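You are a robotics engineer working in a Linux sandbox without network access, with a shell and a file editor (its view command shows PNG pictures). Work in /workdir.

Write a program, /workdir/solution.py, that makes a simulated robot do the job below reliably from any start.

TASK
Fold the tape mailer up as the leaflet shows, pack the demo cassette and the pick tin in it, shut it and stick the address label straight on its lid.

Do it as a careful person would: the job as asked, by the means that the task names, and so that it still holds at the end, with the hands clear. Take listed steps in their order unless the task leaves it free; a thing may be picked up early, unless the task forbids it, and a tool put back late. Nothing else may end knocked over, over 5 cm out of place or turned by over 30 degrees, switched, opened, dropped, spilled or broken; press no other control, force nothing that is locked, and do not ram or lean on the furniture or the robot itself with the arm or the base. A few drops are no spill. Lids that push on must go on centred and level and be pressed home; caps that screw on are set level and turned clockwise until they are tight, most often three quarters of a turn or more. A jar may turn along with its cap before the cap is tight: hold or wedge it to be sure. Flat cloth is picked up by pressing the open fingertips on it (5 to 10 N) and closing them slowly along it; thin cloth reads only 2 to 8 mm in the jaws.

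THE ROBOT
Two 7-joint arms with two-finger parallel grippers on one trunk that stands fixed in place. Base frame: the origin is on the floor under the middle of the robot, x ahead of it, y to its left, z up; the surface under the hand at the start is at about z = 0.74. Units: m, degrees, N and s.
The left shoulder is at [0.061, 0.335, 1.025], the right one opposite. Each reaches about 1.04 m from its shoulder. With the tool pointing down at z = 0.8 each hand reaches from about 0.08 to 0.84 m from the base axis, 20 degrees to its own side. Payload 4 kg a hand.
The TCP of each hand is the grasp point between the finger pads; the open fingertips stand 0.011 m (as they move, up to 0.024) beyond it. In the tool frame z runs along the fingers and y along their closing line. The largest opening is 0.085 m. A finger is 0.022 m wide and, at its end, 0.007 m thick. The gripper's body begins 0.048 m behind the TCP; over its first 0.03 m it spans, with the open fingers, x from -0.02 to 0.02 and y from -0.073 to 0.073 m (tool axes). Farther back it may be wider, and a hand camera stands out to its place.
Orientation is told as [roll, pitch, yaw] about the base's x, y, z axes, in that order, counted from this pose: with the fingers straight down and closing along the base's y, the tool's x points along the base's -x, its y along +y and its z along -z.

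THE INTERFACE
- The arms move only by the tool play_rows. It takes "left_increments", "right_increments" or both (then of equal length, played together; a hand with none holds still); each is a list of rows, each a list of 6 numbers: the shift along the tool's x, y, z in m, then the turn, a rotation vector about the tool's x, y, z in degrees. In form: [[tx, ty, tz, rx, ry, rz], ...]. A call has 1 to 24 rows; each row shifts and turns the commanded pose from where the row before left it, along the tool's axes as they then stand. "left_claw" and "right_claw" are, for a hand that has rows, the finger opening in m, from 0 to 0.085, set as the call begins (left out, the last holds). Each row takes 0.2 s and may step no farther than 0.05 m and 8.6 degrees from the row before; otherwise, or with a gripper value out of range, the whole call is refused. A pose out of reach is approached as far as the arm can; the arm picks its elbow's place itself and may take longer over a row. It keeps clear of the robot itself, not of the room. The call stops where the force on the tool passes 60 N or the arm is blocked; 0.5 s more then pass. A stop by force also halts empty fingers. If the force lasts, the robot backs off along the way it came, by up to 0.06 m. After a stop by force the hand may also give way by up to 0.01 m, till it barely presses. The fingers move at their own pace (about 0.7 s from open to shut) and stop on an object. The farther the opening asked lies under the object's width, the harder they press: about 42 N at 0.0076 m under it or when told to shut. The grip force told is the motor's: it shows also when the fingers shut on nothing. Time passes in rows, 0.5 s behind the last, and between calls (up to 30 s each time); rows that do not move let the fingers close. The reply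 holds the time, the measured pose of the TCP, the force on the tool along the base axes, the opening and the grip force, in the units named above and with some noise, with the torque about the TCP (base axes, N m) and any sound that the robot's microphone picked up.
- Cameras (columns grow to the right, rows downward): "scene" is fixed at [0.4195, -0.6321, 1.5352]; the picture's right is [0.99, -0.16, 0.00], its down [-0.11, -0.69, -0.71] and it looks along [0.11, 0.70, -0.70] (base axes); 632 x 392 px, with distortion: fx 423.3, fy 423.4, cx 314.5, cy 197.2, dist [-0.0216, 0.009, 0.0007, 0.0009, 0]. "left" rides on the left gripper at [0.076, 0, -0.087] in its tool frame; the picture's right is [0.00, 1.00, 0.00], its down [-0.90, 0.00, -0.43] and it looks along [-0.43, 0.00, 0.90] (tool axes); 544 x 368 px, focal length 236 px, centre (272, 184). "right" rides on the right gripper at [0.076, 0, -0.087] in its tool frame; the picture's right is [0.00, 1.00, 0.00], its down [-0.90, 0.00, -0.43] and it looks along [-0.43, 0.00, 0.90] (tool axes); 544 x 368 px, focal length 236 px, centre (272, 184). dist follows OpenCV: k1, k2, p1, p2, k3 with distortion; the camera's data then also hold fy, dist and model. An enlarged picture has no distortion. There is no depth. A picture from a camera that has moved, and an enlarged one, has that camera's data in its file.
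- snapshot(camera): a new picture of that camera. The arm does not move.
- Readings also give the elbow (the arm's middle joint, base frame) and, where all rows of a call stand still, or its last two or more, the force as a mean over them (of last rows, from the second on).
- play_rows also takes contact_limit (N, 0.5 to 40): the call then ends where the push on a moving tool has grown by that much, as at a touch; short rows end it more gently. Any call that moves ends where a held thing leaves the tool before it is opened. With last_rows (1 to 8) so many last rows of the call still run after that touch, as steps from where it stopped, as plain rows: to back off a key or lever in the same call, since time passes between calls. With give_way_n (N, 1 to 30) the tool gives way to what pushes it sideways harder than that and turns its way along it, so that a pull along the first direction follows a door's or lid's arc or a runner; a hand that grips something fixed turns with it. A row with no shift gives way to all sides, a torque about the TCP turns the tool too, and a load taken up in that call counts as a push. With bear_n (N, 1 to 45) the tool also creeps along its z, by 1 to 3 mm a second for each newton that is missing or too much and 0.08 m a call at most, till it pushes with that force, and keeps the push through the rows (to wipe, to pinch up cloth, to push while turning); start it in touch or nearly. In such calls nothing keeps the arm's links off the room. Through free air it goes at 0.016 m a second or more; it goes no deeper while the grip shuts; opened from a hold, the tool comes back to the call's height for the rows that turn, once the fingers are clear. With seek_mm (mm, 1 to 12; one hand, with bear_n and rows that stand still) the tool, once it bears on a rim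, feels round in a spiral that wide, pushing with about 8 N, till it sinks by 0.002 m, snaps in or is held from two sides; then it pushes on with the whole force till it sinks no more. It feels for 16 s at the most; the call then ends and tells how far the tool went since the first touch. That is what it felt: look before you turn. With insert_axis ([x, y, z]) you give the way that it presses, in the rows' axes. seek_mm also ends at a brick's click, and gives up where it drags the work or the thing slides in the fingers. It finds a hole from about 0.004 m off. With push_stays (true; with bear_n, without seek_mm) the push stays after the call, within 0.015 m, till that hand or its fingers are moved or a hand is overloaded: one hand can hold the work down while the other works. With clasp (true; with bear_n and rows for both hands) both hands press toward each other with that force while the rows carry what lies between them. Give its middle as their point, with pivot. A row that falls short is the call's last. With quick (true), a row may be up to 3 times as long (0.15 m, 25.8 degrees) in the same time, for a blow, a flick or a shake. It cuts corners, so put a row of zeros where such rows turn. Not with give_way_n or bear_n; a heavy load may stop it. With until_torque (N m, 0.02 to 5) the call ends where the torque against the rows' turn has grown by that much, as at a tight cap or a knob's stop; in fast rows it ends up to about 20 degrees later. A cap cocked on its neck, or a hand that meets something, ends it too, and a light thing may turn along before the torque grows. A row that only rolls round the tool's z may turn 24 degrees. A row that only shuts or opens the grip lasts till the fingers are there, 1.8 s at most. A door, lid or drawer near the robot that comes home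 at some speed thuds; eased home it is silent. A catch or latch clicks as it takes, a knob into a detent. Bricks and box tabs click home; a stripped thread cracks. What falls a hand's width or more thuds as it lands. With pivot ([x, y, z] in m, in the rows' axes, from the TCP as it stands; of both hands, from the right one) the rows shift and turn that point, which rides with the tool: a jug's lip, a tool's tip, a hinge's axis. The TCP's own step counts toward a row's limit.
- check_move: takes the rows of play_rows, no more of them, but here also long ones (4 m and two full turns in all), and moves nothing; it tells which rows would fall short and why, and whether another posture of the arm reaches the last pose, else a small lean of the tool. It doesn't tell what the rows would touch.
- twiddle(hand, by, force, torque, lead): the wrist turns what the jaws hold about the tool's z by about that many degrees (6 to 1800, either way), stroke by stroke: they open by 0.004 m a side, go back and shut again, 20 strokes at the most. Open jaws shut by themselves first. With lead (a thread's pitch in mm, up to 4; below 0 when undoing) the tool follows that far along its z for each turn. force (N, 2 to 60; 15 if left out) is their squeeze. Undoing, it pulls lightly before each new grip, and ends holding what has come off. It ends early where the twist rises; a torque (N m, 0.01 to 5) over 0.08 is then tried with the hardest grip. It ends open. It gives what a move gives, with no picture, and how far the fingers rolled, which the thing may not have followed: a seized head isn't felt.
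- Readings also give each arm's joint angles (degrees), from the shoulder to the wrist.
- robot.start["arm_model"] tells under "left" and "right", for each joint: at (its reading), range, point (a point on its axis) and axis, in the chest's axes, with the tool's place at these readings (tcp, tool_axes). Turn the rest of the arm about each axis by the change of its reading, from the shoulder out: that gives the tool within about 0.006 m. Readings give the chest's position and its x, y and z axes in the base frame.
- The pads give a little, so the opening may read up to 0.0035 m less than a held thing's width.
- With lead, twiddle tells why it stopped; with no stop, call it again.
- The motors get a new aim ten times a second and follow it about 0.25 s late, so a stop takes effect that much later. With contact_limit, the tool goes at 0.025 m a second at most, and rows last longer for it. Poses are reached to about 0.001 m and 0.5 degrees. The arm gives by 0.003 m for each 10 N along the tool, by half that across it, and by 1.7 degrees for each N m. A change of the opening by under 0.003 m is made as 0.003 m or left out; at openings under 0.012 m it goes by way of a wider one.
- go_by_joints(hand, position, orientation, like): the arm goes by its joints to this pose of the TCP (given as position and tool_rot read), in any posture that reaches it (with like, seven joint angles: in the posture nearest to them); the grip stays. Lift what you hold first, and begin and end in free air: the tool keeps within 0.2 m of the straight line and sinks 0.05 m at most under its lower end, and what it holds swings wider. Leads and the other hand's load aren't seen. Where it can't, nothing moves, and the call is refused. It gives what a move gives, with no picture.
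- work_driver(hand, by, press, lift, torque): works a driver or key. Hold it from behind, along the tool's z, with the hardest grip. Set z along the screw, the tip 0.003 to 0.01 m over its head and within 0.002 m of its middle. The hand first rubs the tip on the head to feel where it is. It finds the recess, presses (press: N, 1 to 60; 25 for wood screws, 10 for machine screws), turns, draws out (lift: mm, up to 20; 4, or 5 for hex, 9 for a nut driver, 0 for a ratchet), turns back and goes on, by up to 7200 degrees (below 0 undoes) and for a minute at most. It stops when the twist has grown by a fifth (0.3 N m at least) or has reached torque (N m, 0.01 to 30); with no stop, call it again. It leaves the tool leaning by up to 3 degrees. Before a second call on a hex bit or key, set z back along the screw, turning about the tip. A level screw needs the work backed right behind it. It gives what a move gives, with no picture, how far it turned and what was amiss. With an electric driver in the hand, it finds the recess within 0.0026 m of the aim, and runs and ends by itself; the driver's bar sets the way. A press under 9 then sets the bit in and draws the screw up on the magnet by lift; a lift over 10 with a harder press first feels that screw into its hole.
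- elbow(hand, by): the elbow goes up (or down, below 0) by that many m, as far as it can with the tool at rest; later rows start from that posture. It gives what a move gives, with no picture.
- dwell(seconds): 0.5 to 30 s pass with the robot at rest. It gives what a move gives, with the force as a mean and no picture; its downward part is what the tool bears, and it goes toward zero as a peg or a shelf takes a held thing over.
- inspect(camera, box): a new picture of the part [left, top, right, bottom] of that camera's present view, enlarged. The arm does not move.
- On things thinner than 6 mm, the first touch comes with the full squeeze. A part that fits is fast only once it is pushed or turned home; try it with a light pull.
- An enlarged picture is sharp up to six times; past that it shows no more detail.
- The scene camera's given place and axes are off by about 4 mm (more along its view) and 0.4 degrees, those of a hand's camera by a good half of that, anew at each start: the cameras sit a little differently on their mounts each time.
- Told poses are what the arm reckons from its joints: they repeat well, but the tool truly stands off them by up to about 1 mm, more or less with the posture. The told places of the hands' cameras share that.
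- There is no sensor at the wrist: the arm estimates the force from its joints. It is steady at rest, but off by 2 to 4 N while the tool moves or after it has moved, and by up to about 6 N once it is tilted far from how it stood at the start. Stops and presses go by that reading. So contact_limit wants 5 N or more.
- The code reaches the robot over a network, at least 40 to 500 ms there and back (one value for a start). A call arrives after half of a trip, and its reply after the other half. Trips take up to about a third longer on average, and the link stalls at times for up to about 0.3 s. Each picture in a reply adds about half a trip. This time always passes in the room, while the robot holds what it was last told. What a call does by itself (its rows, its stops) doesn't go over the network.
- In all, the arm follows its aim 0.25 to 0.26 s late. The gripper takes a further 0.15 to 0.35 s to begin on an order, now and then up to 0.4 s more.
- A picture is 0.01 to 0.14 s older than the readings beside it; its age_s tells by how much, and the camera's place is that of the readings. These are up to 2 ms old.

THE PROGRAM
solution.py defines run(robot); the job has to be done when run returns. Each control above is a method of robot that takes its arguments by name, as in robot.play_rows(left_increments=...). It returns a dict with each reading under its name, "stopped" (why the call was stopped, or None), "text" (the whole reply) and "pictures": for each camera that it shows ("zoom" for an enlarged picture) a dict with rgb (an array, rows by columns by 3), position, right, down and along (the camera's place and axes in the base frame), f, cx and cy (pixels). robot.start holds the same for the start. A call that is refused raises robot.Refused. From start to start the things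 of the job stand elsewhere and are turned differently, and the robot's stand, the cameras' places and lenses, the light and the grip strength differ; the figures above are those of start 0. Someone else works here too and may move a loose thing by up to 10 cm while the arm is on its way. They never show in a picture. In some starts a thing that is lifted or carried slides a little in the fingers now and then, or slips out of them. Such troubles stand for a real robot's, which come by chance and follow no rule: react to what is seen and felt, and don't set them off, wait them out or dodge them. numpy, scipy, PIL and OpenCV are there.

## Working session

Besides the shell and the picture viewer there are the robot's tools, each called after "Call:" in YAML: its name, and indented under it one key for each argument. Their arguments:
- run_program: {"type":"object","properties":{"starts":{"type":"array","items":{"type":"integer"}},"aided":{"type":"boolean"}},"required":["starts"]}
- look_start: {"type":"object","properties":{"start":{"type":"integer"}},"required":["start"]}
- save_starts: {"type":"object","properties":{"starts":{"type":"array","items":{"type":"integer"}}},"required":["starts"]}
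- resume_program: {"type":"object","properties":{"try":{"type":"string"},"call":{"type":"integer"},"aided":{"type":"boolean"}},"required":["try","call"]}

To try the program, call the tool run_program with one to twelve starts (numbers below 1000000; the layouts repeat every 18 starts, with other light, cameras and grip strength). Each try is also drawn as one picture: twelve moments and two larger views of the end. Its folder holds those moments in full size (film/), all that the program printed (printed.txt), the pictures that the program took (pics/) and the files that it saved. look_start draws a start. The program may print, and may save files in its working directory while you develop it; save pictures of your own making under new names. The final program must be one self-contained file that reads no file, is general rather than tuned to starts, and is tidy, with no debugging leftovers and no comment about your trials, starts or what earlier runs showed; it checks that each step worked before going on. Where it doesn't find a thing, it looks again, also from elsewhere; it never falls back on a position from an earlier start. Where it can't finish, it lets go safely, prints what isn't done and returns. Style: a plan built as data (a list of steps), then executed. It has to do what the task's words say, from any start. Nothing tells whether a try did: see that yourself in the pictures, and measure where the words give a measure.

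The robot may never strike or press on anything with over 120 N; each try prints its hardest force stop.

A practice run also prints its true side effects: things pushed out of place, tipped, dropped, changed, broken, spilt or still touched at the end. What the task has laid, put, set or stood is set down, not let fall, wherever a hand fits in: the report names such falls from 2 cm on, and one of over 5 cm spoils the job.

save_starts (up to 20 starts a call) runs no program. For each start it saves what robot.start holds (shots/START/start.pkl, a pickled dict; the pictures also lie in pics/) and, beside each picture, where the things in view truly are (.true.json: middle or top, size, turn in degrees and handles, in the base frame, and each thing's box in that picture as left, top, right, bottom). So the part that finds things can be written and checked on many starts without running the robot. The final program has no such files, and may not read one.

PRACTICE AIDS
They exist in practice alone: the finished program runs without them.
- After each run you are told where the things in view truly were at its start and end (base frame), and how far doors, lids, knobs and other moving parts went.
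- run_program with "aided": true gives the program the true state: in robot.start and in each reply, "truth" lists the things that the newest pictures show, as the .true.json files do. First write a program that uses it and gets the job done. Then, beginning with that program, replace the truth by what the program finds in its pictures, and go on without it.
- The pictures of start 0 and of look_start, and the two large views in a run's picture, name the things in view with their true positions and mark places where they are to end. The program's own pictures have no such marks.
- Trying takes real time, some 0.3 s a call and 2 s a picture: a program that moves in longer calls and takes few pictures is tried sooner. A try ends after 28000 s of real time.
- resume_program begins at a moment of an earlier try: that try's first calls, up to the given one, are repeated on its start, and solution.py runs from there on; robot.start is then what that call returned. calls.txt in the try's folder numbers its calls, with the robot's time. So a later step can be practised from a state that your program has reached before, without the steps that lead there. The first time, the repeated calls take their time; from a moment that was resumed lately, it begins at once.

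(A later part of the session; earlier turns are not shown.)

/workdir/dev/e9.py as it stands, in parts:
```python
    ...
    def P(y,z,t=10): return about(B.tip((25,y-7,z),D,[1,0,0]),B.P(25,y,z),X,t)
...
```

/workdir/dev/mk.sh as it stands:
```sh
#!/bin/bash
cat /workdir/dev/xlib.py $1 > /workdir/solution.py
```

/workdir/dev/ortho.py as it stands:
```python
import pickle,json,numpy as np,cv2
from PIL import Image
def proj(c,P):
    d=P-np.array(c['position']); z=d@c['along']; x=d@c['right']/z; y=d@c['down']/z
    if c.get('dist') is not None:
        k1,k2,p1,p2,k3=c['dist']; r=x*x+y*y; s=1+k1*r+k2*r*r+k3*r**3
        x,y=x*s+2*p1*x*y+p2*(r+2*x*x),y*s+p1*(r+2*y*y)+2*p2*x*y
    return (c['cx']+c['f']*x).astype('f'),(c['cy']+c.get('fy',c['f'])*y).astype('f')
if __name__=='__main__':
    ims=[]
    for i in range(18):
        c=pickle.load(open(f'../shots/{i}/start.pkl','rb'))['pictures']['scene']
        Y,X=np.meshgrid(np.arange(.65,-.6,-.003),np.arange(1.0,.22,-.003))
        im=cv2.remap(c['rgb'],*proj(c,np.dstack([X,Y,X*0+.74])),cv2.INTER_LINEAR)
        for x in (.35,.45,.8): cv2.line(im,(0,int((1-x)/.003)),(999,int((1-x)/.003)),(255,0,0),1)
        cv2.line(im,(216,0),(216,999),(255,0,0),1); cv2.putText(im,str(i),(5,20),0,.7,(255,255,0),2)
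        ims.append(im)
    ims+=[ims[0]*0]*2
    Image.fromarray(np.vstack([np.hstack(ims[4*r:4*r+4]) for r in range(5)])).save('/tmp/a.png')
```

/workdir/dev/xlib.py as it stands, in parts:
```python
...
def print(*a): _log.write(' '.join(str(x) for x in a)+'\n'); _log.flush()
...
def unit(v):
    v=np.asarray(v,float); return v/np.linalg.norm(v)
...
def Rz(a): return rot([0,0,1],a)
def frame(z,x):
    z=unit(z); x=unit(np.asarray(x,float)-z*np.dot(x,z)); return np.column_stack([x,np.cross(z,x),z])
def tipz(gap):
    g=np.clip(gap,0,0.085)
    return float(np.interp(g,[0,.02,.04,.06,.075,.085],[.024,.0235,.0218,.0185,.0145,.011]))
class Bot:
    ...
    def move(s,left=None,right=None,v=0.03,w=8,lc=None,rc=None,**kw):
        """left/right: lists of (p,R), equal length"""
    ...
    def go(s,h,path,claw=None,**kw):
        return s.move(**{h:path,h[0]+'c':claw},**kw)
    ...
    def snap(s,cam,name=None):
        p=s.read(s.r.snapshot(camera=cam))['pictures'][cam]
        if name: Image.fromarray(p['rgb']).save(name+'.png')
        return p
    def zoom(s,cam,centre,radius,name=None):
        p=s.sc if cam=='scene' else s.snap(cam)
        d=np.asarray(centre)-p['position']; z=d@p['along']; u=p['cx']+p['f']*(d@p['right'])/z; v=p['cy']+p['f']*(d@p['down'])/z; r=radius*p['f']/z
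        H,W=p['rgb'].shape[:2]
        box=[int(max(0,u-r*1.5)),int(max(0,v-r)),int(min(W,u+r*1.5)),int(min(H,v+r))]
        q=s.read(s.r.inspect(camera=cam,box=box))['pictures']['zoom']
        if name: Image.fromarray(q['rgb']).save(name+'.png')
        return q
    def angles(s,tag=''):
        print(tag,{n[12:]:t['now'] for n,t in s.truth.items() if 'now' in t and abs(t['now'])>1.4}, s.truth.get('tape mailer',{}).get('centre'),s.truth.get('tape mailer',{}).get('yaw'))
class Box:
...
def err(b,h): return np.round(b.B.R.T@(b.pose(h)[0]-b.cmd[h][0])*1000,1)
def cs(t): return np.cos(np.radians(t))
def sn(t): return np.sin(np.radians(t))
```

View /workdir/runs/002_start15/leaf.png

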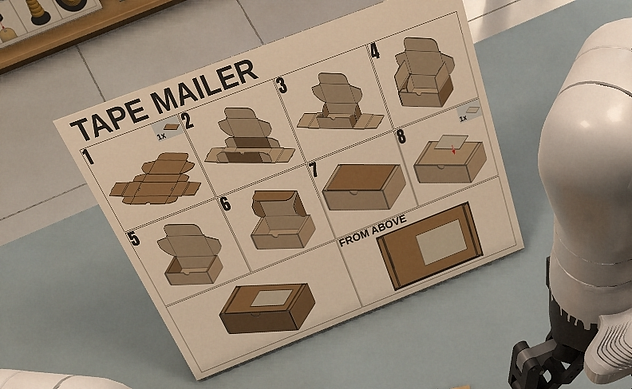

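View /workdir/runs/002_start15/blank.png

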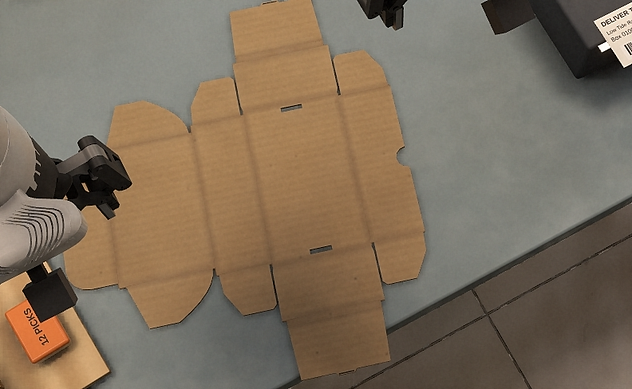

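```bash
cd /workdir/dev; cat e8.py; echo ------; cat e7.py; cat ../runs/011_start14/calls.txt | tail -20; cat ../runs/013_start14/log.txt | cut -c1-200
```

```text
def run(robot):
    b=Bot(robot); B=b.B=Box([.554,-.027],-102.3)
    D=[0,0,-1]; X=B.R[:,0]; Y=B.R[:,1]
    def look(n,c=(0,-30,20)): b.zoom('scene',B.P(*c),.14,n); b.angles(n)
    def e(t): print(t,err(b,'right'),b.last['right_force'],b.last['right_wrist_torque'])
    g=.04
    def P(y,z,t=6): return about(B.tip((35,y+20,z),D,[1,0,0],g),B.P(35,y-6.5,z),X,t)
    b.go('right',P(-110,60),claw=g); e('air')
    hz=[.5,-.35,-1]
    jgo(b,'left',B.tip((-150,30,150),hz,[-1,0,0]),like=[0,30,0,80,0,70,-90]); b.st(q=1)
    b.move(left=B.tip((15,38,15),hz,[-1,0,0]),right=P(-110,6),lc=0); b.st(q=1); e('')
    b.move(left=B.tip((15,38,-2),hz,[-1,0,0]),right=P(-110,-.5),v=.003); b.st(); e('')
    b.go('right',P(-99.5,-.5),v=.001); e('in')
    b.st()
    L=50.5
    for k in range(0,60,20):
        b.go('right',[P(-49-L*cs(t+5),-5+L*sn(t+5)) for t in (k+2,k+4,k+7,k+10,k+13,k+16,k+20)]); e(k); look('b%02d'%k)
    b.go('right',P(-115,40),v=.01); look('c0')
    b.go('right',P(-115,15),v=.01); e('free')
    b.go('left',[B.tip((15,38,10),hz,[-1,0,0]),B.tip((-40,38,10),hz,[-1,0,0]),B.tip((-40,38,-2),hz,[-1,0,0])],v=.01)
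    for A in (90,115,140):
        path=[P(-49-42*cs(t)-2,42*sn(t)) for t in range(30,A+1,5)]
        b.go('right',path); e(A); look('d%03d'%A)
        b.go('right',path[::-1][::2]+[P(-115,15)]); e('free');look('e%03d'%A)
    b.read(robot.dwell(seconds=10)); look('f')
------
def run(robot):
    b=Bot(robot); m=b.truth['tape mailer']; B=b.B=Box(m['centre'],m['yaw'])
    D=[0,0,-1]; X=B.R[:,0]; Y=B.R[:,1]
    def look(n,c=(0,-30,20)): b.zoom('scene',B.P(*c),.14,n); b.angles(n)
    def e(t): print(t,np.round(B.loc(*b.pose('right'),b.last['right_finger_gap']),1),b.last['right_force'],b.last['right_wrist_torque'],b.last['right_finger_gap'],b.last['right_finger_force'],b.last['right_tool_rot'])
    g=.069
    def P(z): return about(B.tip((35,-107+34.5,z),D,[1,0,0],g),B.P(35,-36,z),X,1.3)
    jgo(b,'right',P(120),like=[0,30,0,80,0,70,-90])
    b.go('right',P(8),claw=g); e('low')
    b.go('right',P(2),v=.003); e('touch')
    b.go('right',[b.cmd['right']]*6,bear_n=18); e('bear')
    b.go('right',[b.cmd['right']]*8,bear_n=18,claw=.062); e('close'); look('a0')
    for k,gg in enumerate((None,None,.059,.056)):
        p0=b.cmd['right']; R=p0[1]; gap=b.last['right_finger_gap']
        s=np.sign(R[:,1]@Y); piv=p0[0]+R@[0,s*(gap/2+.0065),tipz(gap)]
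        b.go('right',[about(p0,piv,X,-t) for t in (2,4,6,8,10,12)],bear_n=18,claw=gg); e(k); look('a%d'%(k+1))
    b.go('right',(b.cmd['right'][0]+[0,0,.002],b.cmd['right'][1]),claw=.085)
    b.go('right',(b.cmd['right'][0]+[0,0,.05],b.cmd['right'][1])); look('a9')
1 14.6 s go_by_joints
2 15.6 s play_rows
3 17.2 s play_rows
4 18.4 s play_rows
5 20.4 s play_rows
6 23.9 s play_rows
7 24.2 s inspect
8 26.5 s play_rows
9 26.8 s inspect
10 29.3 s play_rows
11 29.6 s inspect
12 31.9 s play_rows
13 32.2 s inspect
14 35.0 s play_rows
15 35.4 s inspect
16 37.2 s play_rows
17 38.4 s play_rows
18 38.7 s inspect
a {'front wall': 46.5} [0.563, -0.032, 0.741] -98.0
95 [ 0.1 -0.4 -0.2] [-2.0, 1.6, 0.2] [-0.2, 0.14, -0.03]
d095 {'front wall': 95.8} [0.563, -0.032, 0.742] -98.0
free [-0.  -0.6 -0. ] [-0.4, 0.5, 0.0] [0.19, -0.07, 0.11]
e095 {'front wall': 60.9} [0.563, -0.032, 0.741] -98.0
125 [-0.1 -0.8  0.8] [-0.9, 1.3, 1.3] [-0.19, 0.03, -0.01]
d125 {'front wall': 120.1} [0.563, -0.032, 0.741] -98.0
free [-0.2 -0.4  0.5] [-1.2, -1.5, -1.4] [0.26, -0.1, 0.09]
e125 {'front wall': 65.0} [0.563, -0.032, 0.741] -98.0
155 [-0.2 -2.1  7. ] [-6.2, 0.2, 11.9] [-0.27, -0.06, 0.03]
d155 {'front wall': 142.6, 'right front ear': -15.1, 'left front ear': -15.1} [0.563, -0.032, 0.741] -98.0
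free [-0.2 -0.4 -0. ] [-0.6, 1.2, -0.2] [-0.05, -0.14, -0.05]
e155 {'front wall': 76.5, 'right front ear': -5.3, 'left front ear': -5.3} [0.563, -0.032, 0.741] -98.0
f {'front wall': 76.5, 'right front ear': -5.3, 'left front ear': -5.3} [0.563, -0.033, 0.741] -98.0
```

```bash
cd /workdir/dev; python3 ortho.py; python3 - <<'E'
import json,numpy as np,pickle
for i in range(18):
    th={}
    for c in ['scene','left','right']:
        for t in json.load(open(f'../shots/{i}/pics/000_{c}.true.json'))['things']: th[t['name']]=t
    s=pickle.load(open(f'../shots/{i}/start.pkl','rb'))
    print(i,*['%s %s %s |'%(n[:7],th[n]['centre'][:2],th[n]['yaw']) for n in('tape mailer','order board','label feeder') if n in th],np.round(s['pictures']['scene']['position'],2), [n for n in th if not n.startswith('tape m') and n not in('order board','label feeder','pick tin','demo cassette','address label')])
E
```

```text
0 tape ma [0.487, 0.148] -158.0 | order b [0.613, 0.367] -42.0 | [ 0.42 -0.63  1.54] ['red synthesizer lead', 'yellow synthesizer lead']
1 tape ma [0.566, -0.045] 131.0 | order b [0.528, 0.24] 40.0 | label f [0.579, -0.343] -116.0 | [0.23 0.   1.77] []
2 tape ma [0.471, 0.202] -119.0 | order b [0.529, 0.467] -57.0 | [0.32 0.27 1.83] []
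3 tape ma [0.459, -0.061] -2.0 | order b [0.54, 0.282] 178.0 | label f [0.551, -0.42] -84.0 | [ 0.19 -0.06  1.79] []
4 tape ma [0.48, -0.055] -170.0 | order b [0.447, 0.224] 134.0 | label f [0.549, -0.434] -86.0 | [ 0.22 -0.    1.79] []
5 tape ma [0.489, 0.198] -128.0 | order b [0.497, 0.44] -116.0 | [0.21 0.14 1.78] []
6 tape ma [0.624, 0.094] -90.0 | order b [0.552, 0.363] -95.0 | label f [0.636, -0.209] -81.0 | [ 0.34 -0.06  1.78] []
7 tape ma [0.492, 0.166] -120.0 | order b [0.488, 0.412] 100.0 | label f [0.549, -0.215] -114.0 | [ 0.35 -0.01  1.8 ] []
8 tape ma [0.634, -0.029] -89.0 | label f [0.644, -0.351] -82.0 | [0.35 0.33 1.91] []
9 tape ma [0.494, 0.085] 153.0 | order b [0.58, 0.339] 9.0 | label f [0.513, -0.256] -75.0 | [0.23 0.07 1.82] []
10 tape ma [0.61, 0.083] -29.0 | order b [0.617, 0.489] 75.0 | [ 0.72 -0.67  1.48] []
11 tape ma [0.574, 0.072] -59.0 | order b [0.557, 0.392] -129.0 | label f [0.612, -0.26] -74.0 | [ 0.38 -0.06  1.82] []
12 tape ma [0.462, 0.031] -149.0 | order b [0.487, 0.273] 166.0 | label f [0.433, -0.291] -87.0 | [ 0.34 -0.    1.79] []
13 tape ma [0.628, -0.043] -22.0 | order b [0.546, 0.309] -143.0 | label f [0.613, -0.241] -106.0 | [0.31 0.02 1.78] []
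14 tape ma [0.546, -0.026] -103.0 | order b [0.571, 0.294] -115.0 | label f [0.571, -0.337] -104.0 | [-0.25  0.38  1.83] []
15 tape ma [0.524, 0.007] -16.0 | order b [0.502, 0.339] 5.0 | [0.18 0.1  1.78] []
16 tape ma [0.485, 0.114] -74.0 | order b [0.452, 0.396] -78.0 | [ 0.21 -0.02  2.13] []
17 tape ma [0.556, 0.011] 23.0 | order b [0.585, 0.41] -90.0 | [0.42 0.04 1.85] []
```

View /tmp/a.png

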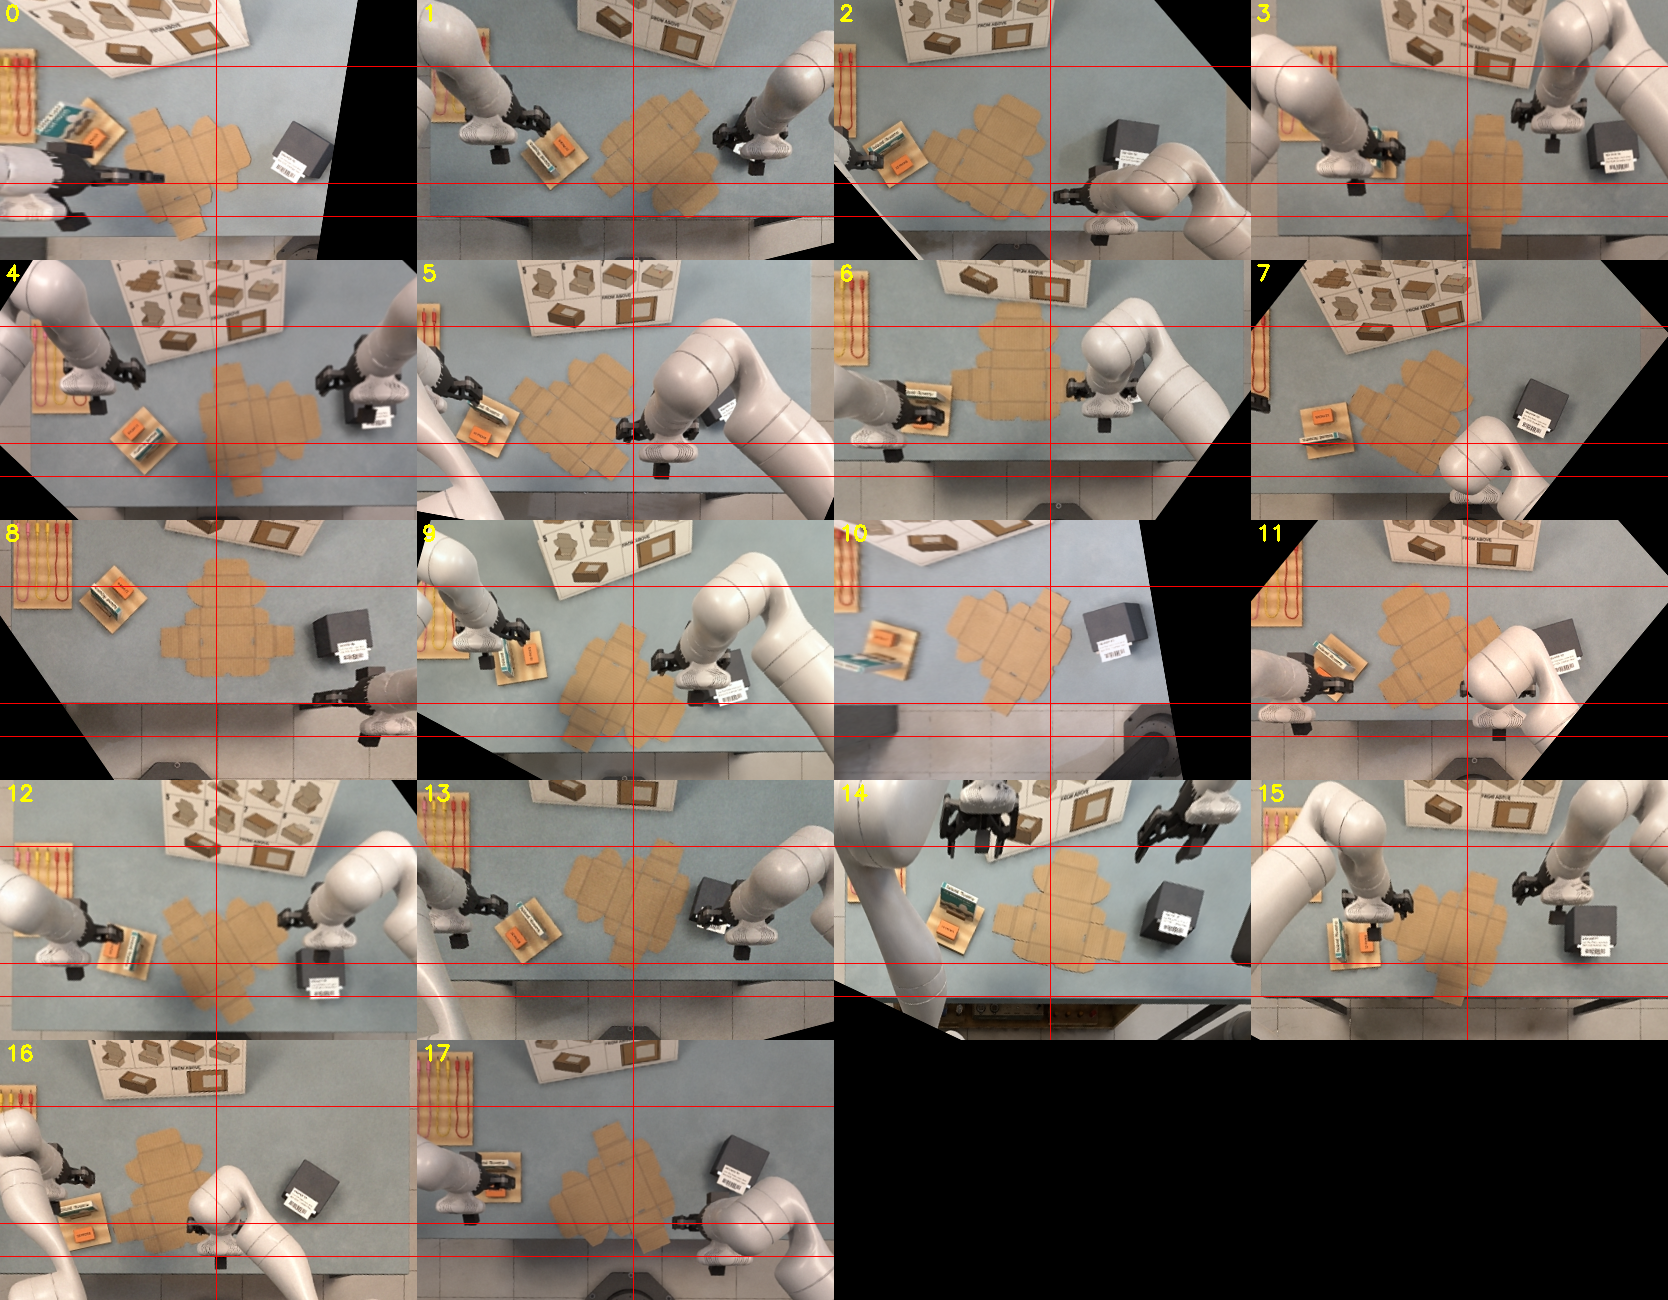

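```bash
cd /workdir/dev; cat > e10.py <<'E'
import pickle
def run(robot):
    b=Bot(robot); m=b.truth['tape mailer']; B=b.B=Box(m['centre'],m['yaw'])
    out=[]
    for i,c in enumerate([(110,-50,0),(110,60,0),(60,180,0),(-110,-50,0),(-110,60,0),(-60,180,0)]):
        out.append(b.zoom('scene',B.P(*c),.095,'q%d'%i))
    b.zoom('scene',b.truth['label feeder']['centre'],.10,'feeder')
    b.zoom('scene',b.truth['demo cassette']['centre'],.11,'board')
    pickle.dump((m,out),open('z.pkl','wb'))
E
./mk.sh e10.py
```

```text
(no output)
```

Call:
run_program:
  starts: [8,26]
  aided: true

```text
start 8: the program ran to its end; ended at 3 s after 8 calls; force stops 0; side effects: none; picture: runs/014_start8/film.png
truly, at the start (base frame, m): tape mailer middle [0.634, -0.029, 0.741], turned -89.0 degrees; demo cassette middle [0.735, 0.334, 0.786], turned 46.0 degrees; tape mailer inside top [0.638, -0.029, 0.743], turned -89.0 degrees; pick tin middle [0.785, 0.284, 0.76], turned 46.0 degrees; address label middle [0.589, -0.359, 0.816], turned -82.0 degrees; tape mailer right front ear middle [0.561, -0.131, 0.741], turned to -0.0 degrees (shut 90.0, open 0.0); tape mailer front wall middle [0.558, -0.03, 0.741], turned to 0.0 degrees (shut 90.0, open 0.0); tape mailer right wall top middle [0.636, -0.171, 0.741], turned to -0.0 degrees (shut 90.0, open 0.0); tape mailer right outer wall middle [0.636, -0.14, 0.741], turned to -0.0 degrees (shut 90.0, open 0.0); tape mailer right inner wall middle [0.637, -0.201, 0.741], turned to -0.0 degrees (shut 90.0, open 0.0); label feeder middle [0.644, -0.351, 0.777], turned -82.0 degrees; tape mailer left front ear middle [0.558, 0.071, 0.741], turned to -0.0 degrees (shut 90.0, open 0.0); tape mailer right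 back ear middle [0.711, -0.129, 0.741], turned to 0.0 degrees (shut 90.0, open 0.0)
truly, at the end (base frame, m): tape mailer middle [0.634, -0.029, 0.741], turned -89.0 degrees; demo cassette middle [0.735, 0.334, 0.786], turned 46.0 degrees; tape mailer inside top [0.638, -0.029, 0.743], turned -89.0 degrees; pick tin middle [0.785, 0.284, 0.76], turned 46.0 degrees; address label middle [0.589, -0.359, 0.816], turned -82.0 degrees; tape mailer right front ear middle [0.561, -0.131, 0.741], turned to -0.0 degrees (shut 90.0, open 0.0); tape mailer front wall middle [0.558, -0.03, 0.741], turned to 0.0 degrees (shut 90.0, open 0.0); tape mailer right wall top middle [0.636, -0.171, 0.741], turned to -0.0 degrees (shut 90.0, open 0.0); tape mailer right outer wall middle [0.636, -0.14, 0.741], turned to -0.0 degrees (shut 90.0, open 0.0); tape mailer right inner wall middle [0.637, -0.201, 0.741], turned to -0.0 degrees (shut 90.0, open 0.0); label feeder middle [0.644, -0.351, 0.777], turned -82.0 degrees; tape mailer left front ear middle [0.558, 0.071, 0.741], turned to -0.0 degrees (shut 90.0, open 0.0); tape mailer right back ear middle [0.711, -0.129, 0.741], turned to 0.0 degrees (shut 90.0, open 0.0)
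truly, parts that move: tape mailer right front ear turns from 90 (shut) to 0 (open) degrees: -0 at the start, -0 to -0 on the way, -0 at the end; tape mailer front wall turns from 90 (shut) to 0 (open) degrees: 0 at the start, 0 to 0 on the way, 0 at the end; tape mailer right wall top turns from 90 (shut) to 0 (open) degrees: -0 at the start, -0 to -0 on the way, -0 at the end; tape mailer right outer wall turns from 90 (shut) to 0 (open) degrees: -0 at the start, -0 to -0 on the way, -0 at the end; tape mailer right inner wall turns from 90 (shut) to 0 (open) degrees: -0 at the start, -0 to -0 on the way, -0 at the end; tape mailer left front ear turns from 90 (shut) to 0 (open) degrees: -0 at the start, -0 to -0 on the way, -0 at the end; tape mailer right back ear turns from 90 (shut) to 0 (open) degrees: 0 at the start, 0 to 0 on the way, 0 at the end

start 26: the program ran to its end; ended at 2 s after 8 calls; force stops 0; side effects: none; picture: runs/014_start26/film.png
truly, at the start (base frame, m): tape mailer middle [0.634, -0.029, 0.741], turned -89.0 degrees; demo cassette middle [0.735, 0.334, 0.786], turned 46.0 degrees; tape mailer inside top [0.638, -0.029, 0.743], turned -89.0 degrees; pick tin middle [0.785, 0.284, 0.76], turned 46.0 degrees; address label middle [0.589, -0.359, 0.816], turned -82.0 degrees; tape mailer right front ear middle [0.561, -0.131, 0.741], turned to -0.0 degrees (shut 90.0, open 0.0); tape mailer right outer wall middle [0.636, -0.14, 0.741], turned to -0.0 degrees (shut 90.0, open 0.0); tape mailer front wall middle [0.558, -0.03, 0.741], turned to 0.0 degrees (shut 90.0, open 0.0); tape mailer right wall top middle [0.636, -0.171, 0.741], turned to -0.0 degrees (shut 90.0, open 0.0); tape mailer right inner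 wall middle [0.637, -0.201, 0.741], turned to -0.0 degrees (shut 90.0, open 0.0); tape mailer left inner wall middle [0.632, 0.143, 0.741], turned to -0.0 degrees (shut 90.0, open 0.0); tape mailer right back ear middle [0.711, -0.129, 0.741], turned to 0.0 degrees (shut 90.0, open 0.0); tape mailer left front ear middle [0.558, 0.071, 0.741], turned to -0.0 degrees (shut 90.0, open 0.0); tape mailer left wall top middle [0.632, 0.113, 0.741], turned to -0.0 degrees (shut 90.0, open 0.0); label feeder middle [0.644, -0.351, 0.777], turned -82.0 degrees; tape mailer back wall middle [0.711, -0.028, 0.741], turned to -0.0 degrees (shut 90.0, open 0.0)
truly, at the end (base frame, m): tape mailer middle [0.634, -0.029, 0.741], turned -89.0 degrees; demo cassette middle [0.735, 0.334, 0.786], turned 46.0 degrees; tape mailer inside top [0.638, -0.029, 0.743], turned -89.0 degrees; pick tin middle [0.785, 0.284, 0.76], turned 46.0 degrees; address label middle [0.589, -0.359, 0.816], turned -82.0 degrees; tape mailer right front ear middle [0.561, -0.131, 0.741], turned to -0.0 degrees (shut 90.0, open 0.0); tape mailer right outer wall middle [0.636, -0.14, 0.741], turned to -0.0 degrees (shut 90.0, open 0.0); tape mailer front wall middle [0.558, -0.03, 0.741], turned to 0.0 degrees (shut 90.0, open 0.0); tape mailer right wall top middle [0.636, -0.171, 0.741], turned to -0.0 degrees (shut 90.0, open 0.0); tape mailer right inner wall middle [0.637, -0.201, 0.741], turned to -0.0 degrees (shut 90.0, open 0.0); tape mailer left inner wall middle [0.632, 0.143, 0.741], turned to -0.0 degrees (shut 90.0, open 0.0); tape mailer right back ear middle [0.711, -0.129, 0.741], turned to 0.0 degrees (shut 90.0, open 0.0); tape mailer left front ear middle [0.558, 0.071, 0.741],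 turned to -0.0 degrees (shut 90.0, open 0.0); tape mailer left wall top middle [0.632, 0.113, 0.741], turned to -0.0 degrees (shut 90.0, open 0.0); label feeder middle [0.644, -0.351, 0.777], turned -82.0 degrees; tape mailer back wall middle [0.711, -0.028, 0.741], turned to -0.0 degrees (shut 90.0, open 0.0)
truly, parts that move: tape mailer right front ear turns from 90 (shut) to 0 (open) degrees: -0 at the start, -0 to -0 on the way, -0 at the end; tape mailer right outer wall turns from 90 (shut) to 0 (open) degrees: -0 at the start, -0 to -0 on the way, -0 at the end; tape mailer front wall turns from 90 (shut) to 0 (open) degrees: 0 at the start, 0 to 0 on the way, 0 at the end; tape mailer right wall top turns from 90 (shut) to 0 (open) degrees: -0 at the start, -0 to -0 on the way, -0 at the end; tape mailer right inner wall turns from 90 (shut) to 0 (open) degrees: -0 at the start, -0 to -0 on the way, -0 at the end; tape mailer left inner wall turns from 90 (shut) to 0 (open) degrees: -0 at the start, -0 to -0 on the way, -0 at the end; tape mailer right back ear turns from 90 (shut) to 0 (open) degrees: 0 at the start, 0 to 0 on the way, 0 at the end; tape mailer left front ear turns from 90 (shut) to 0 (open) degrees: -0 at the start, -0 to -0 on the way, -0 at the end
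```

```bash
cd /workdir/dev; ls -la --time-style=full-iso ../runs/014_start8/log.txt ../runs/014_start26/log.txt; python3 - <<'E'
import pickle,numpy as np,cv2
from PIL import Image
from ortho import proj
m,zs=pickle.load(open('../runs/014_start8/z.pkl','rb'))
a=np.radians(m['yaw']);R=np.array([[np.cos(a),-np.sin(a),0],[np.sin(a),np.cos(a),0],[0,0,1]])
k=3
X,Y=np.meshgrid(np.arange(-215,215,1/k),np.arange(260,-115,-1/k))
P=np.dstack([X,Y,X*0+2.5])/1000@R.T+[*m['centre'][:2],.74]
acc=np.zeros(X.shape+(3,));w=np.zeros(X.shape)
for c in zs:
    u,v=proj(c,P); im=cv2.remap(c['rgb'],u,v,cv2.INTER_CUBIC); ok=(u>2)&(v>2)&(u<c['rgb'].shape[1]-3)&(v<c['rgb'].shape[0]-3)
    acc+=im*ok[...,None]; w+=ok
im=(acc/np.maximum(w,1)[...,None]).astype('u1')
np.save('blank_ortho.npy',im)
g=im.copy()
for x in range(-200,201,20):
    cv2.line(g,((x+215)*k,0),((x+215)*k,12),(255,0,0),1); cv2.putText(g,str(x),((x+215)*k-12,26),0,.4,(255,255,0))
for y in range(-100,260,20):
    cv2.line(g,(0,(260-y)*k),(12,(260-y)*k),(255,0,0),1); cv2.putText(g,str(y),(14,(260-y)*k+4),0,.4,(255,255,0))
Image.fromarray(g).save('/tmp/a.png')
E
python3 - <<'E'
from PIL import Image
M=Image.new('RGB',(1264,780))
for i,f in enumerate(['014_start8/feeder','014_start8/board','014_start26/feeder','014_start26/board']):
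    M.paste(Image.open('/workdir/runs/'+f+'.png'),(i%2*632,i//2*390))
M.save('/tmp/b.png')
E
```

```text
-rw-r--r-- 1 agent agent 0 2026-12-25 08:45:35.638000868 +0000 ../runs/014_start26/log.txt
-rw-r--r-- 1 agent agent 0 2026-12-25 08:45:35.390000859 +0000 ../runs/014_start8/log.txt
```

View /tmp/a.png

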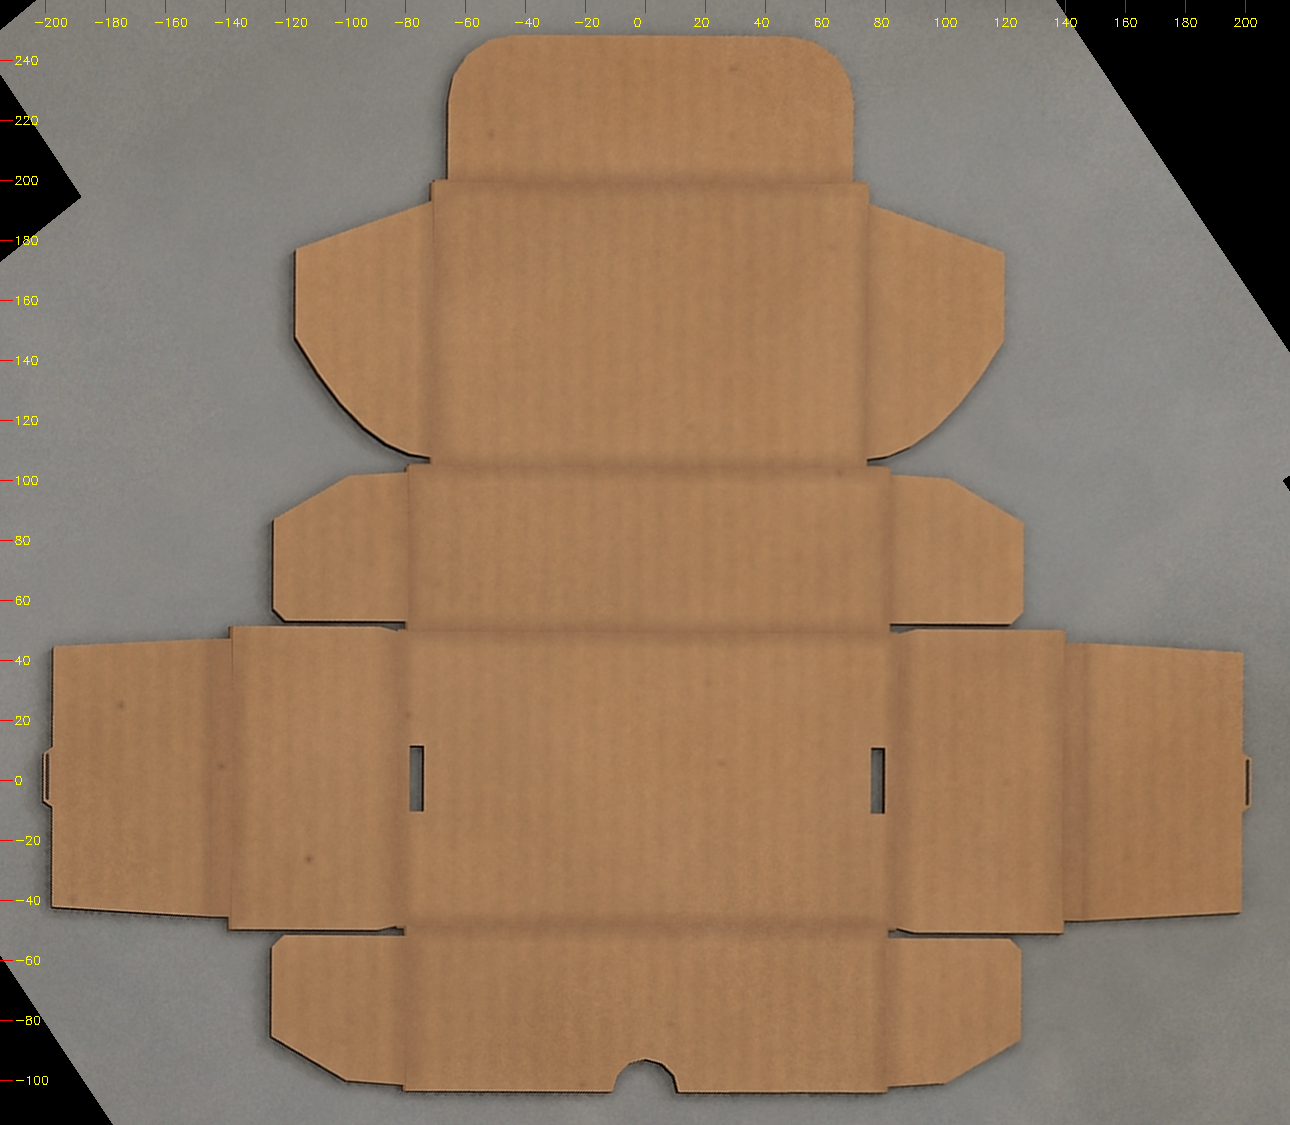

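View /tmp/b.png

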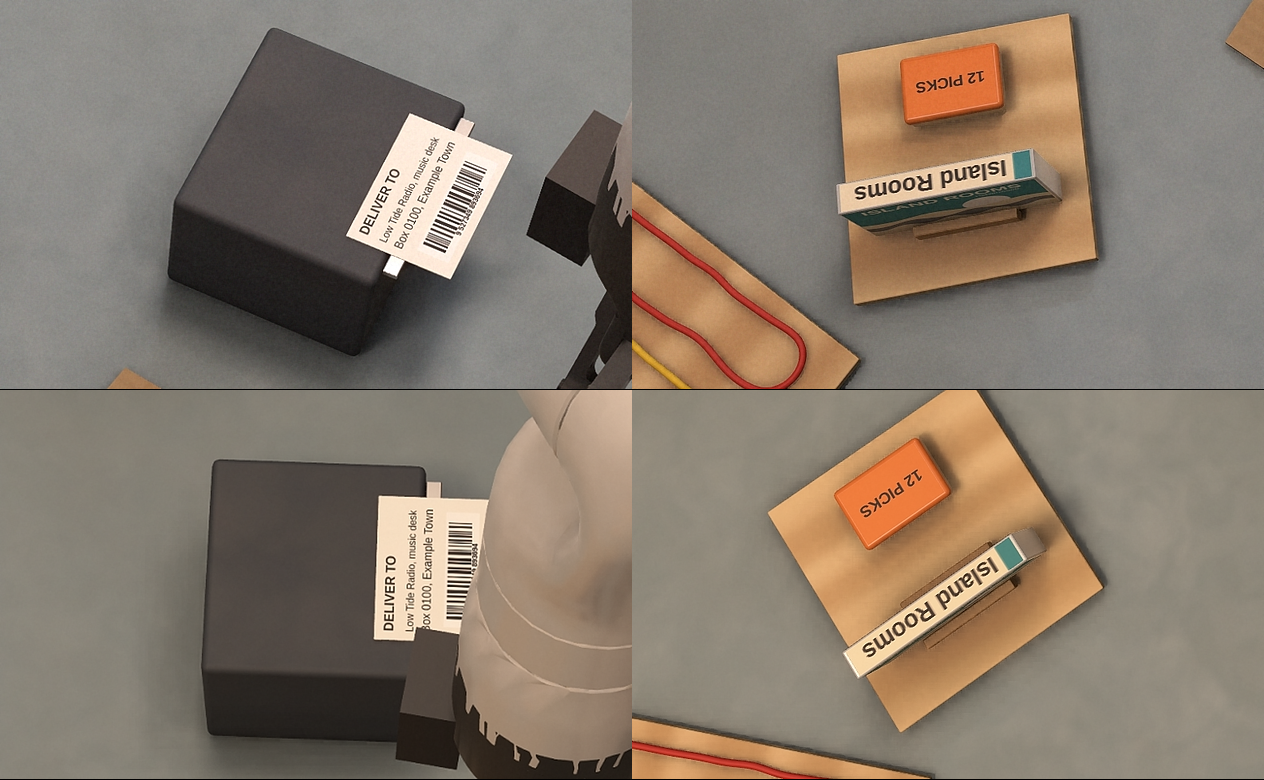

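```bash
cd /workdir/dev
cat > feas.py <<'E'
import json,numpy as np,cv2,sys
from scipy import ndimage as ni
half=[(0,-104.5),(80,-104.5),(100,-101),(125,-86),(125,-50.5),(139,-50.5),(139,-46.5),(198,-43.5),(201,0),(198,43.5),(139,46.5),(139,50.5),(125,50.5),(125,86),(100,101),(100,123),(118,147),(118,176),(72.5,199),(67.5,228),(62,242),(48,247.6),(0,247.6)]
OUT=np.array(half+[(-x,y) for x,y in half[::-1]])/1000
pts=np.vstack([np.linspace(a,b,max(2,int(np.linalg.norm(b-a)/.01)+1)) for a,b in zip(OUT[:-1],OUT[1:])])
leaf=[(.766,.314,.84,-.1),(.91,.167,.796,-.24),(.814,.43,.853,.014),(.82,.23,.736,-.2),(.685,.21,.787,-.2),(.775,.305,.817,-.115),(.907,.326,.862,-.11),(.718,.365,.814,-.04),(.98,.155,.9,-.24),(.76,.224,.9,-.17),(.862,.43,1,.03),(.877,.25,.85,-.19),(.784,.155,.71,-.27),(.94,.31,.916,-.12),(.754,.19,.84,-.226),(.865,.185,.838,-.235),(.82,.34,.838,-.085),(.87,.28,.937,-.136)]
edge=[.29,.35,.29,.295,.26,.305,.4,.3,.45,.305,.45,.4,.245,.4,.335,.35,.3,.405]
def R2(a): a=np.radians(a); return np.array([[np.cos(a),-np.sin(a)],[np.sin(a),np.cos(a)]])
feed={0:(.55,-.27,-115),2:(.56,-.23,-88),5:(.59,-.24,-123),10:(.68,-.17,-75),15:(.54,-.36,-88),16:(.55,-.26,-120),17:(.61,-.3,-115)}
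def layout(i):
    th={}
    for c in ['scene','left','right']:
        for t in json.load(open(f'../shots/{i}/pics/000_{c}.true.json'))['things']: th[t['name']]=t
    if 'label feeder' in th: f=(*th['label feeder']['centre'][:2],th['label feeder']['yaw'])
    elif 'address label' in th: l=th['address label']; f=(*(l['centre'][:2]+R2(l['yaw'])@[0,.055]),l['yaw'])
    else: f=feed[i]
    if 'order board' in th: b=(*th['order board']['centre'][:2],th['order board']['yaw'])
    else: b=(.756,.313,46)
    return (*th['tape mailer']['centre'][:2],th['tape mailer']['yaw']),b,f
if __name__=='__main__':
  for i in range(18):
    m,b,f=layout(i); s=.002
    M=np.zeros((700,700),'u1'); px=lambda p:np.round((np.array(p)-[-.1,-.7])/s).astype('i4')[...,::-1]
    for o,(w,h) in((b,(.07,.075)),(f,(.06,.059))):
        cv2.fillPoly(M,[px(np.array([(w,h),(-w,h),(-w,-h),(w,-h)])@R2(o[2]).T+o[:2])],1)
    l=leaf[i]; cv2.fillPoly(M,[px([l[:2],l[2:],(1.2,l[3]),(1.2,l[1])])],1)
    D=ni.distance_transform_edt(1-M)*s
    xs=np.arange(.36,.72,.005); ys=np.arange(-.25,.33,.005); As=np.arange(0,360,3)
    C=np.zeros((len(As),len(xs),len(ys))); O=C.copy()
    for k,a in enumerate(As):
        q=pts@R2(a).T
        I=np.round((xs[:,None]+q[:,0]+.1)/s).astype(int); J=np.round((ys[:,None]+q[:,1]+.7)/s).astype(int)
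        C[k]=D[I[:,None,:],J[None,:,:]].min(2); O[k]=(edge[i]-(xs+q[:,0].min()))[:,None]
    st=(int(round(m[2]%360/3))%120,int(round((m[0]-.36)/.005)),int(round((m[1]+.25)/.005)))
    res=[]
    for tgt in(90,270):
      for ov in(.03,.08,.15):
        best=0
        for mg in(.004,.008,.012,.016,.02,.03):
            ok=(C>=mg)&((O<=ov)|(np.abs(As-tgt)<=12)[:,None,None])&(xs>edge[i]+.05)[None,:,None]
            ok[st[0],st[1]-3:st[1]+4,st[2]-3:st[2]+4]=True
            L,_=ni.label(np.concatenate([ok,ok,ok])); lab=L[st[0]+120,st[1],st[2]]
            g=(L==lab).reshape(3,120,len(xs),len(ys)).any(0)[tgt//3-4:tgt//3+5][:,(xs>.47)&(xs<.58)]
            if g.any(): best=mg
        res.append(int(best*1000))
    print(i,'start clr %.0f'%(C[st]*1000),res,'final clr',[int(C[t//3-4:t//3+5][:,(xs>max(.47,edge[i]+.06))&(xs<.58)].max()*1000) for t in(90,270)])
E
python3 feas.py
```

```text
0 start clr 15 [30, 30, 30, 30, 30, 30] final clr [81, 68]
1 start clr 37 [16, 16, 30, 20, 20, 20] final clr [37, 37]
2 start clr 0 [20, 20, 20, 20, 20, 20] final clr [76, 64]
3 start clr 22 [30, 30, 30, 30, 30, 30] final clr [85, 43]
4 start clr 61 [30, 30, 30, 30, 30, 30] final clr [75, 45]
5 start clr 6 [20, 20, 20, 20, 20, 20] final clr [80, 76]
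6 start clr 0 [8, 8, 8, 8, 8, 8] final clr [62, 57]
7 start clr 0 [16, 16, 16, 16, 16, 16] final clr [52, 51]
8 start clr 49 [30, 30, 30, 30, 30, 30] final clr [149, 126]
9 start clr 53 [20, 30, 30, 30, 30, 30] final clr [48, 50]
10 start clr 76 [30, 30, 30, 30, 30, 30] final clr [124, 120]
11 start clr 53 [30, 30, 30, 30, 30, 30] final clr [83, 83]
12 start clr 19 [20, 20, 20, 8, 8, 8] final clr [40, 35]
13 start clr 22 [0, 0, 12, 12, 12, 12] final clr [36, 42]
14 start clr 2 [20, 20, 20, 30, 30, 30] final clr [63, 63]
15 start clr 10 [30, 30, 30, 30, 30, 30] final clr [76, 72]
16 start clr 10 [30, 30, 30, 30, 30, 30] final clr [73, 65]
17 start clr 84 [30, 30, 30, 30, 30, 30] final clr [118, 110]
```

```bash
cd /workdir/dev
cat > st.py <<'E'
SIDE={'left':1,'right':-1}; OTHER={'left':'right','right':'left'}
DOWN=np.diag([1.,-1.,-1.])
def lean(x=0,y=0): return unit([np.tan(np.radians(x)),np.tan(np.radians(y)),1])
def tool(B,point,up,cam,gap=0.0,finger=None):
    R=B.R@frame(-np.asarray(up,float),cam); p=B.P(*point)-R[:,2]*tipz(gap)
    if finger is not None: p=p-R[:,1]*np.sign(R[:,1]@(B.R@finger))*gap/2
    return p,R
def upright(p,az): return np.array(p,float),Rz(az)@DOWN
def locate(b):
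    b.snap('scene'); m=b.truth['tape mailer']; b.B=Box(m['centre'],m['yaw']); b.angles('loc'); return b.B
def look(b,n,c=(0,20,40),r=.16): b.zoom('scene',b.B.P(*c),r,n); b.angles(n)
def e(b,h,t=''): print('  ',t,h,'err',err(b,h),'F',np.round(b.B.R.T@b.last[h+'_force'],1),'gap %.1f'%(b.last[h+'_finger_gap']*1000),'t=%.0f'%b.last['time_s'],b.last['text'][b.last['text'].find('sound'):][:60] if 'sound' in b.last['text'] else '')
def unwind(b,az):
    paths={}
    for h in SIDE:
        a0=180*np.sign(b.last[h+'_joint angles'][6]); p0=b.cmd[h][0]; p1=np.array([.45,SIDE[h]*.33,1.0])
        paths[h]=[upright(p0+(p1-p0)*k/4,a0+(az[h]-a0)*k/4) for k in range(1,5)]
    b.move(**paths,v=.045,w=8.5); b.st('unwound',q=1)
def drag(b,h,path,az0):
    x,y,a0=path[0]; z=.7425+tipz(.085)
    b.go(h,[upright([x,y,.85],az0),upright([x,y,z+.012],az0)],v=.045,claw=.085)
    b.go(h,upright([x,y,z-.007],az0),v=.008); e(b,h,'press')
    b.go(h,[upright([x,y,z-.007],az0+a-a0) for x,y,a in path[1:]],v=.015,w=6); e(b,h,'dragged')
    x,y,a=path[-1]
    b.go(h,[upright([x,y,z+.01],az0+a-a0)],v=.01)
def arc(hinge,r,t): return np.array([hinge[0]+r*cs(t),hinge[1]+r*sn(t)])
E
cat > e11.py <<'E'
def run(robot):
    b=Bot(robot); B=locate(b); m=b.truth['tape mailer']
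    unwind(b,{'left':0,'right':-27})
    drag(b,'right',[(*m['centre'][:2],m['yaw']),(.53,.04,90)],-27)
    h='right'; x=-10; g=.06
    b.go(h,tool(Box([.53,.04],90),(-150,200,100),lean(0,6),[-1,0,0],g),claw=g,v=.045); b.st(q=1)
    B=locate(b); look(b,'a',r=.25)
    def T(yz,t,g=g): return tool(B,(x,*yz),lean(0,t),[-1,0,0],g,[0,1,0])
    def H(z): return tool(B,(10,-30,z),lean(30,-10),[0,-1,0])
    b.move(left=[H(100),H(15)],right=[T((256,40),6),T((256,8),6)],lc=0,v=.045); b.st(q=1)
    b.move(left=H(-5),right=T((255,-.5),6),v=.007); e(b,'left'); e(b,h)
    L=48.6-5
    b.go(h,[T((199+L,-.5),6)],v=.002); e(b,h,'in')
    b.go(h,[T(arc((199,-5),L,t+5),6) for t in (2,4,7,10,14,18,24,30,38,46,54)]); e(b,h,'lift'); look(b,'b',(0,170,30),.1)
    b.go(h,[T(arc((199,0),40,t),6+(t-60)*.2) for t in range(70,121,10)]); e(b,h,'curl'); look(b,'c',(0,170,30),.1)
    b.go(h,[T(arc((199,2),38,t),6+(t-60)*.2) for t in range(130,161,10)]); e(b,h,'curl'); look(b,'d',(0,170,30),.1)
    b.go(h,[T(arc((199,2),40,t),6+(t-60)*.2) for t in range(140,50,-20)]+[T((235,25),20)]); e(b,h,'free'); look(b,'e',(0,170,30),.1)
    b.snap('left','lcam'); b.snap('right','rcam')
E
cat > mk.sh <<'E'
#!/bin/bash
cat /workdir/dev/xlib.py /workdir/dev/st.py $1 > /workdir/solution.py
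E
./mk.sh e11.py
```

```text
(no output)
```

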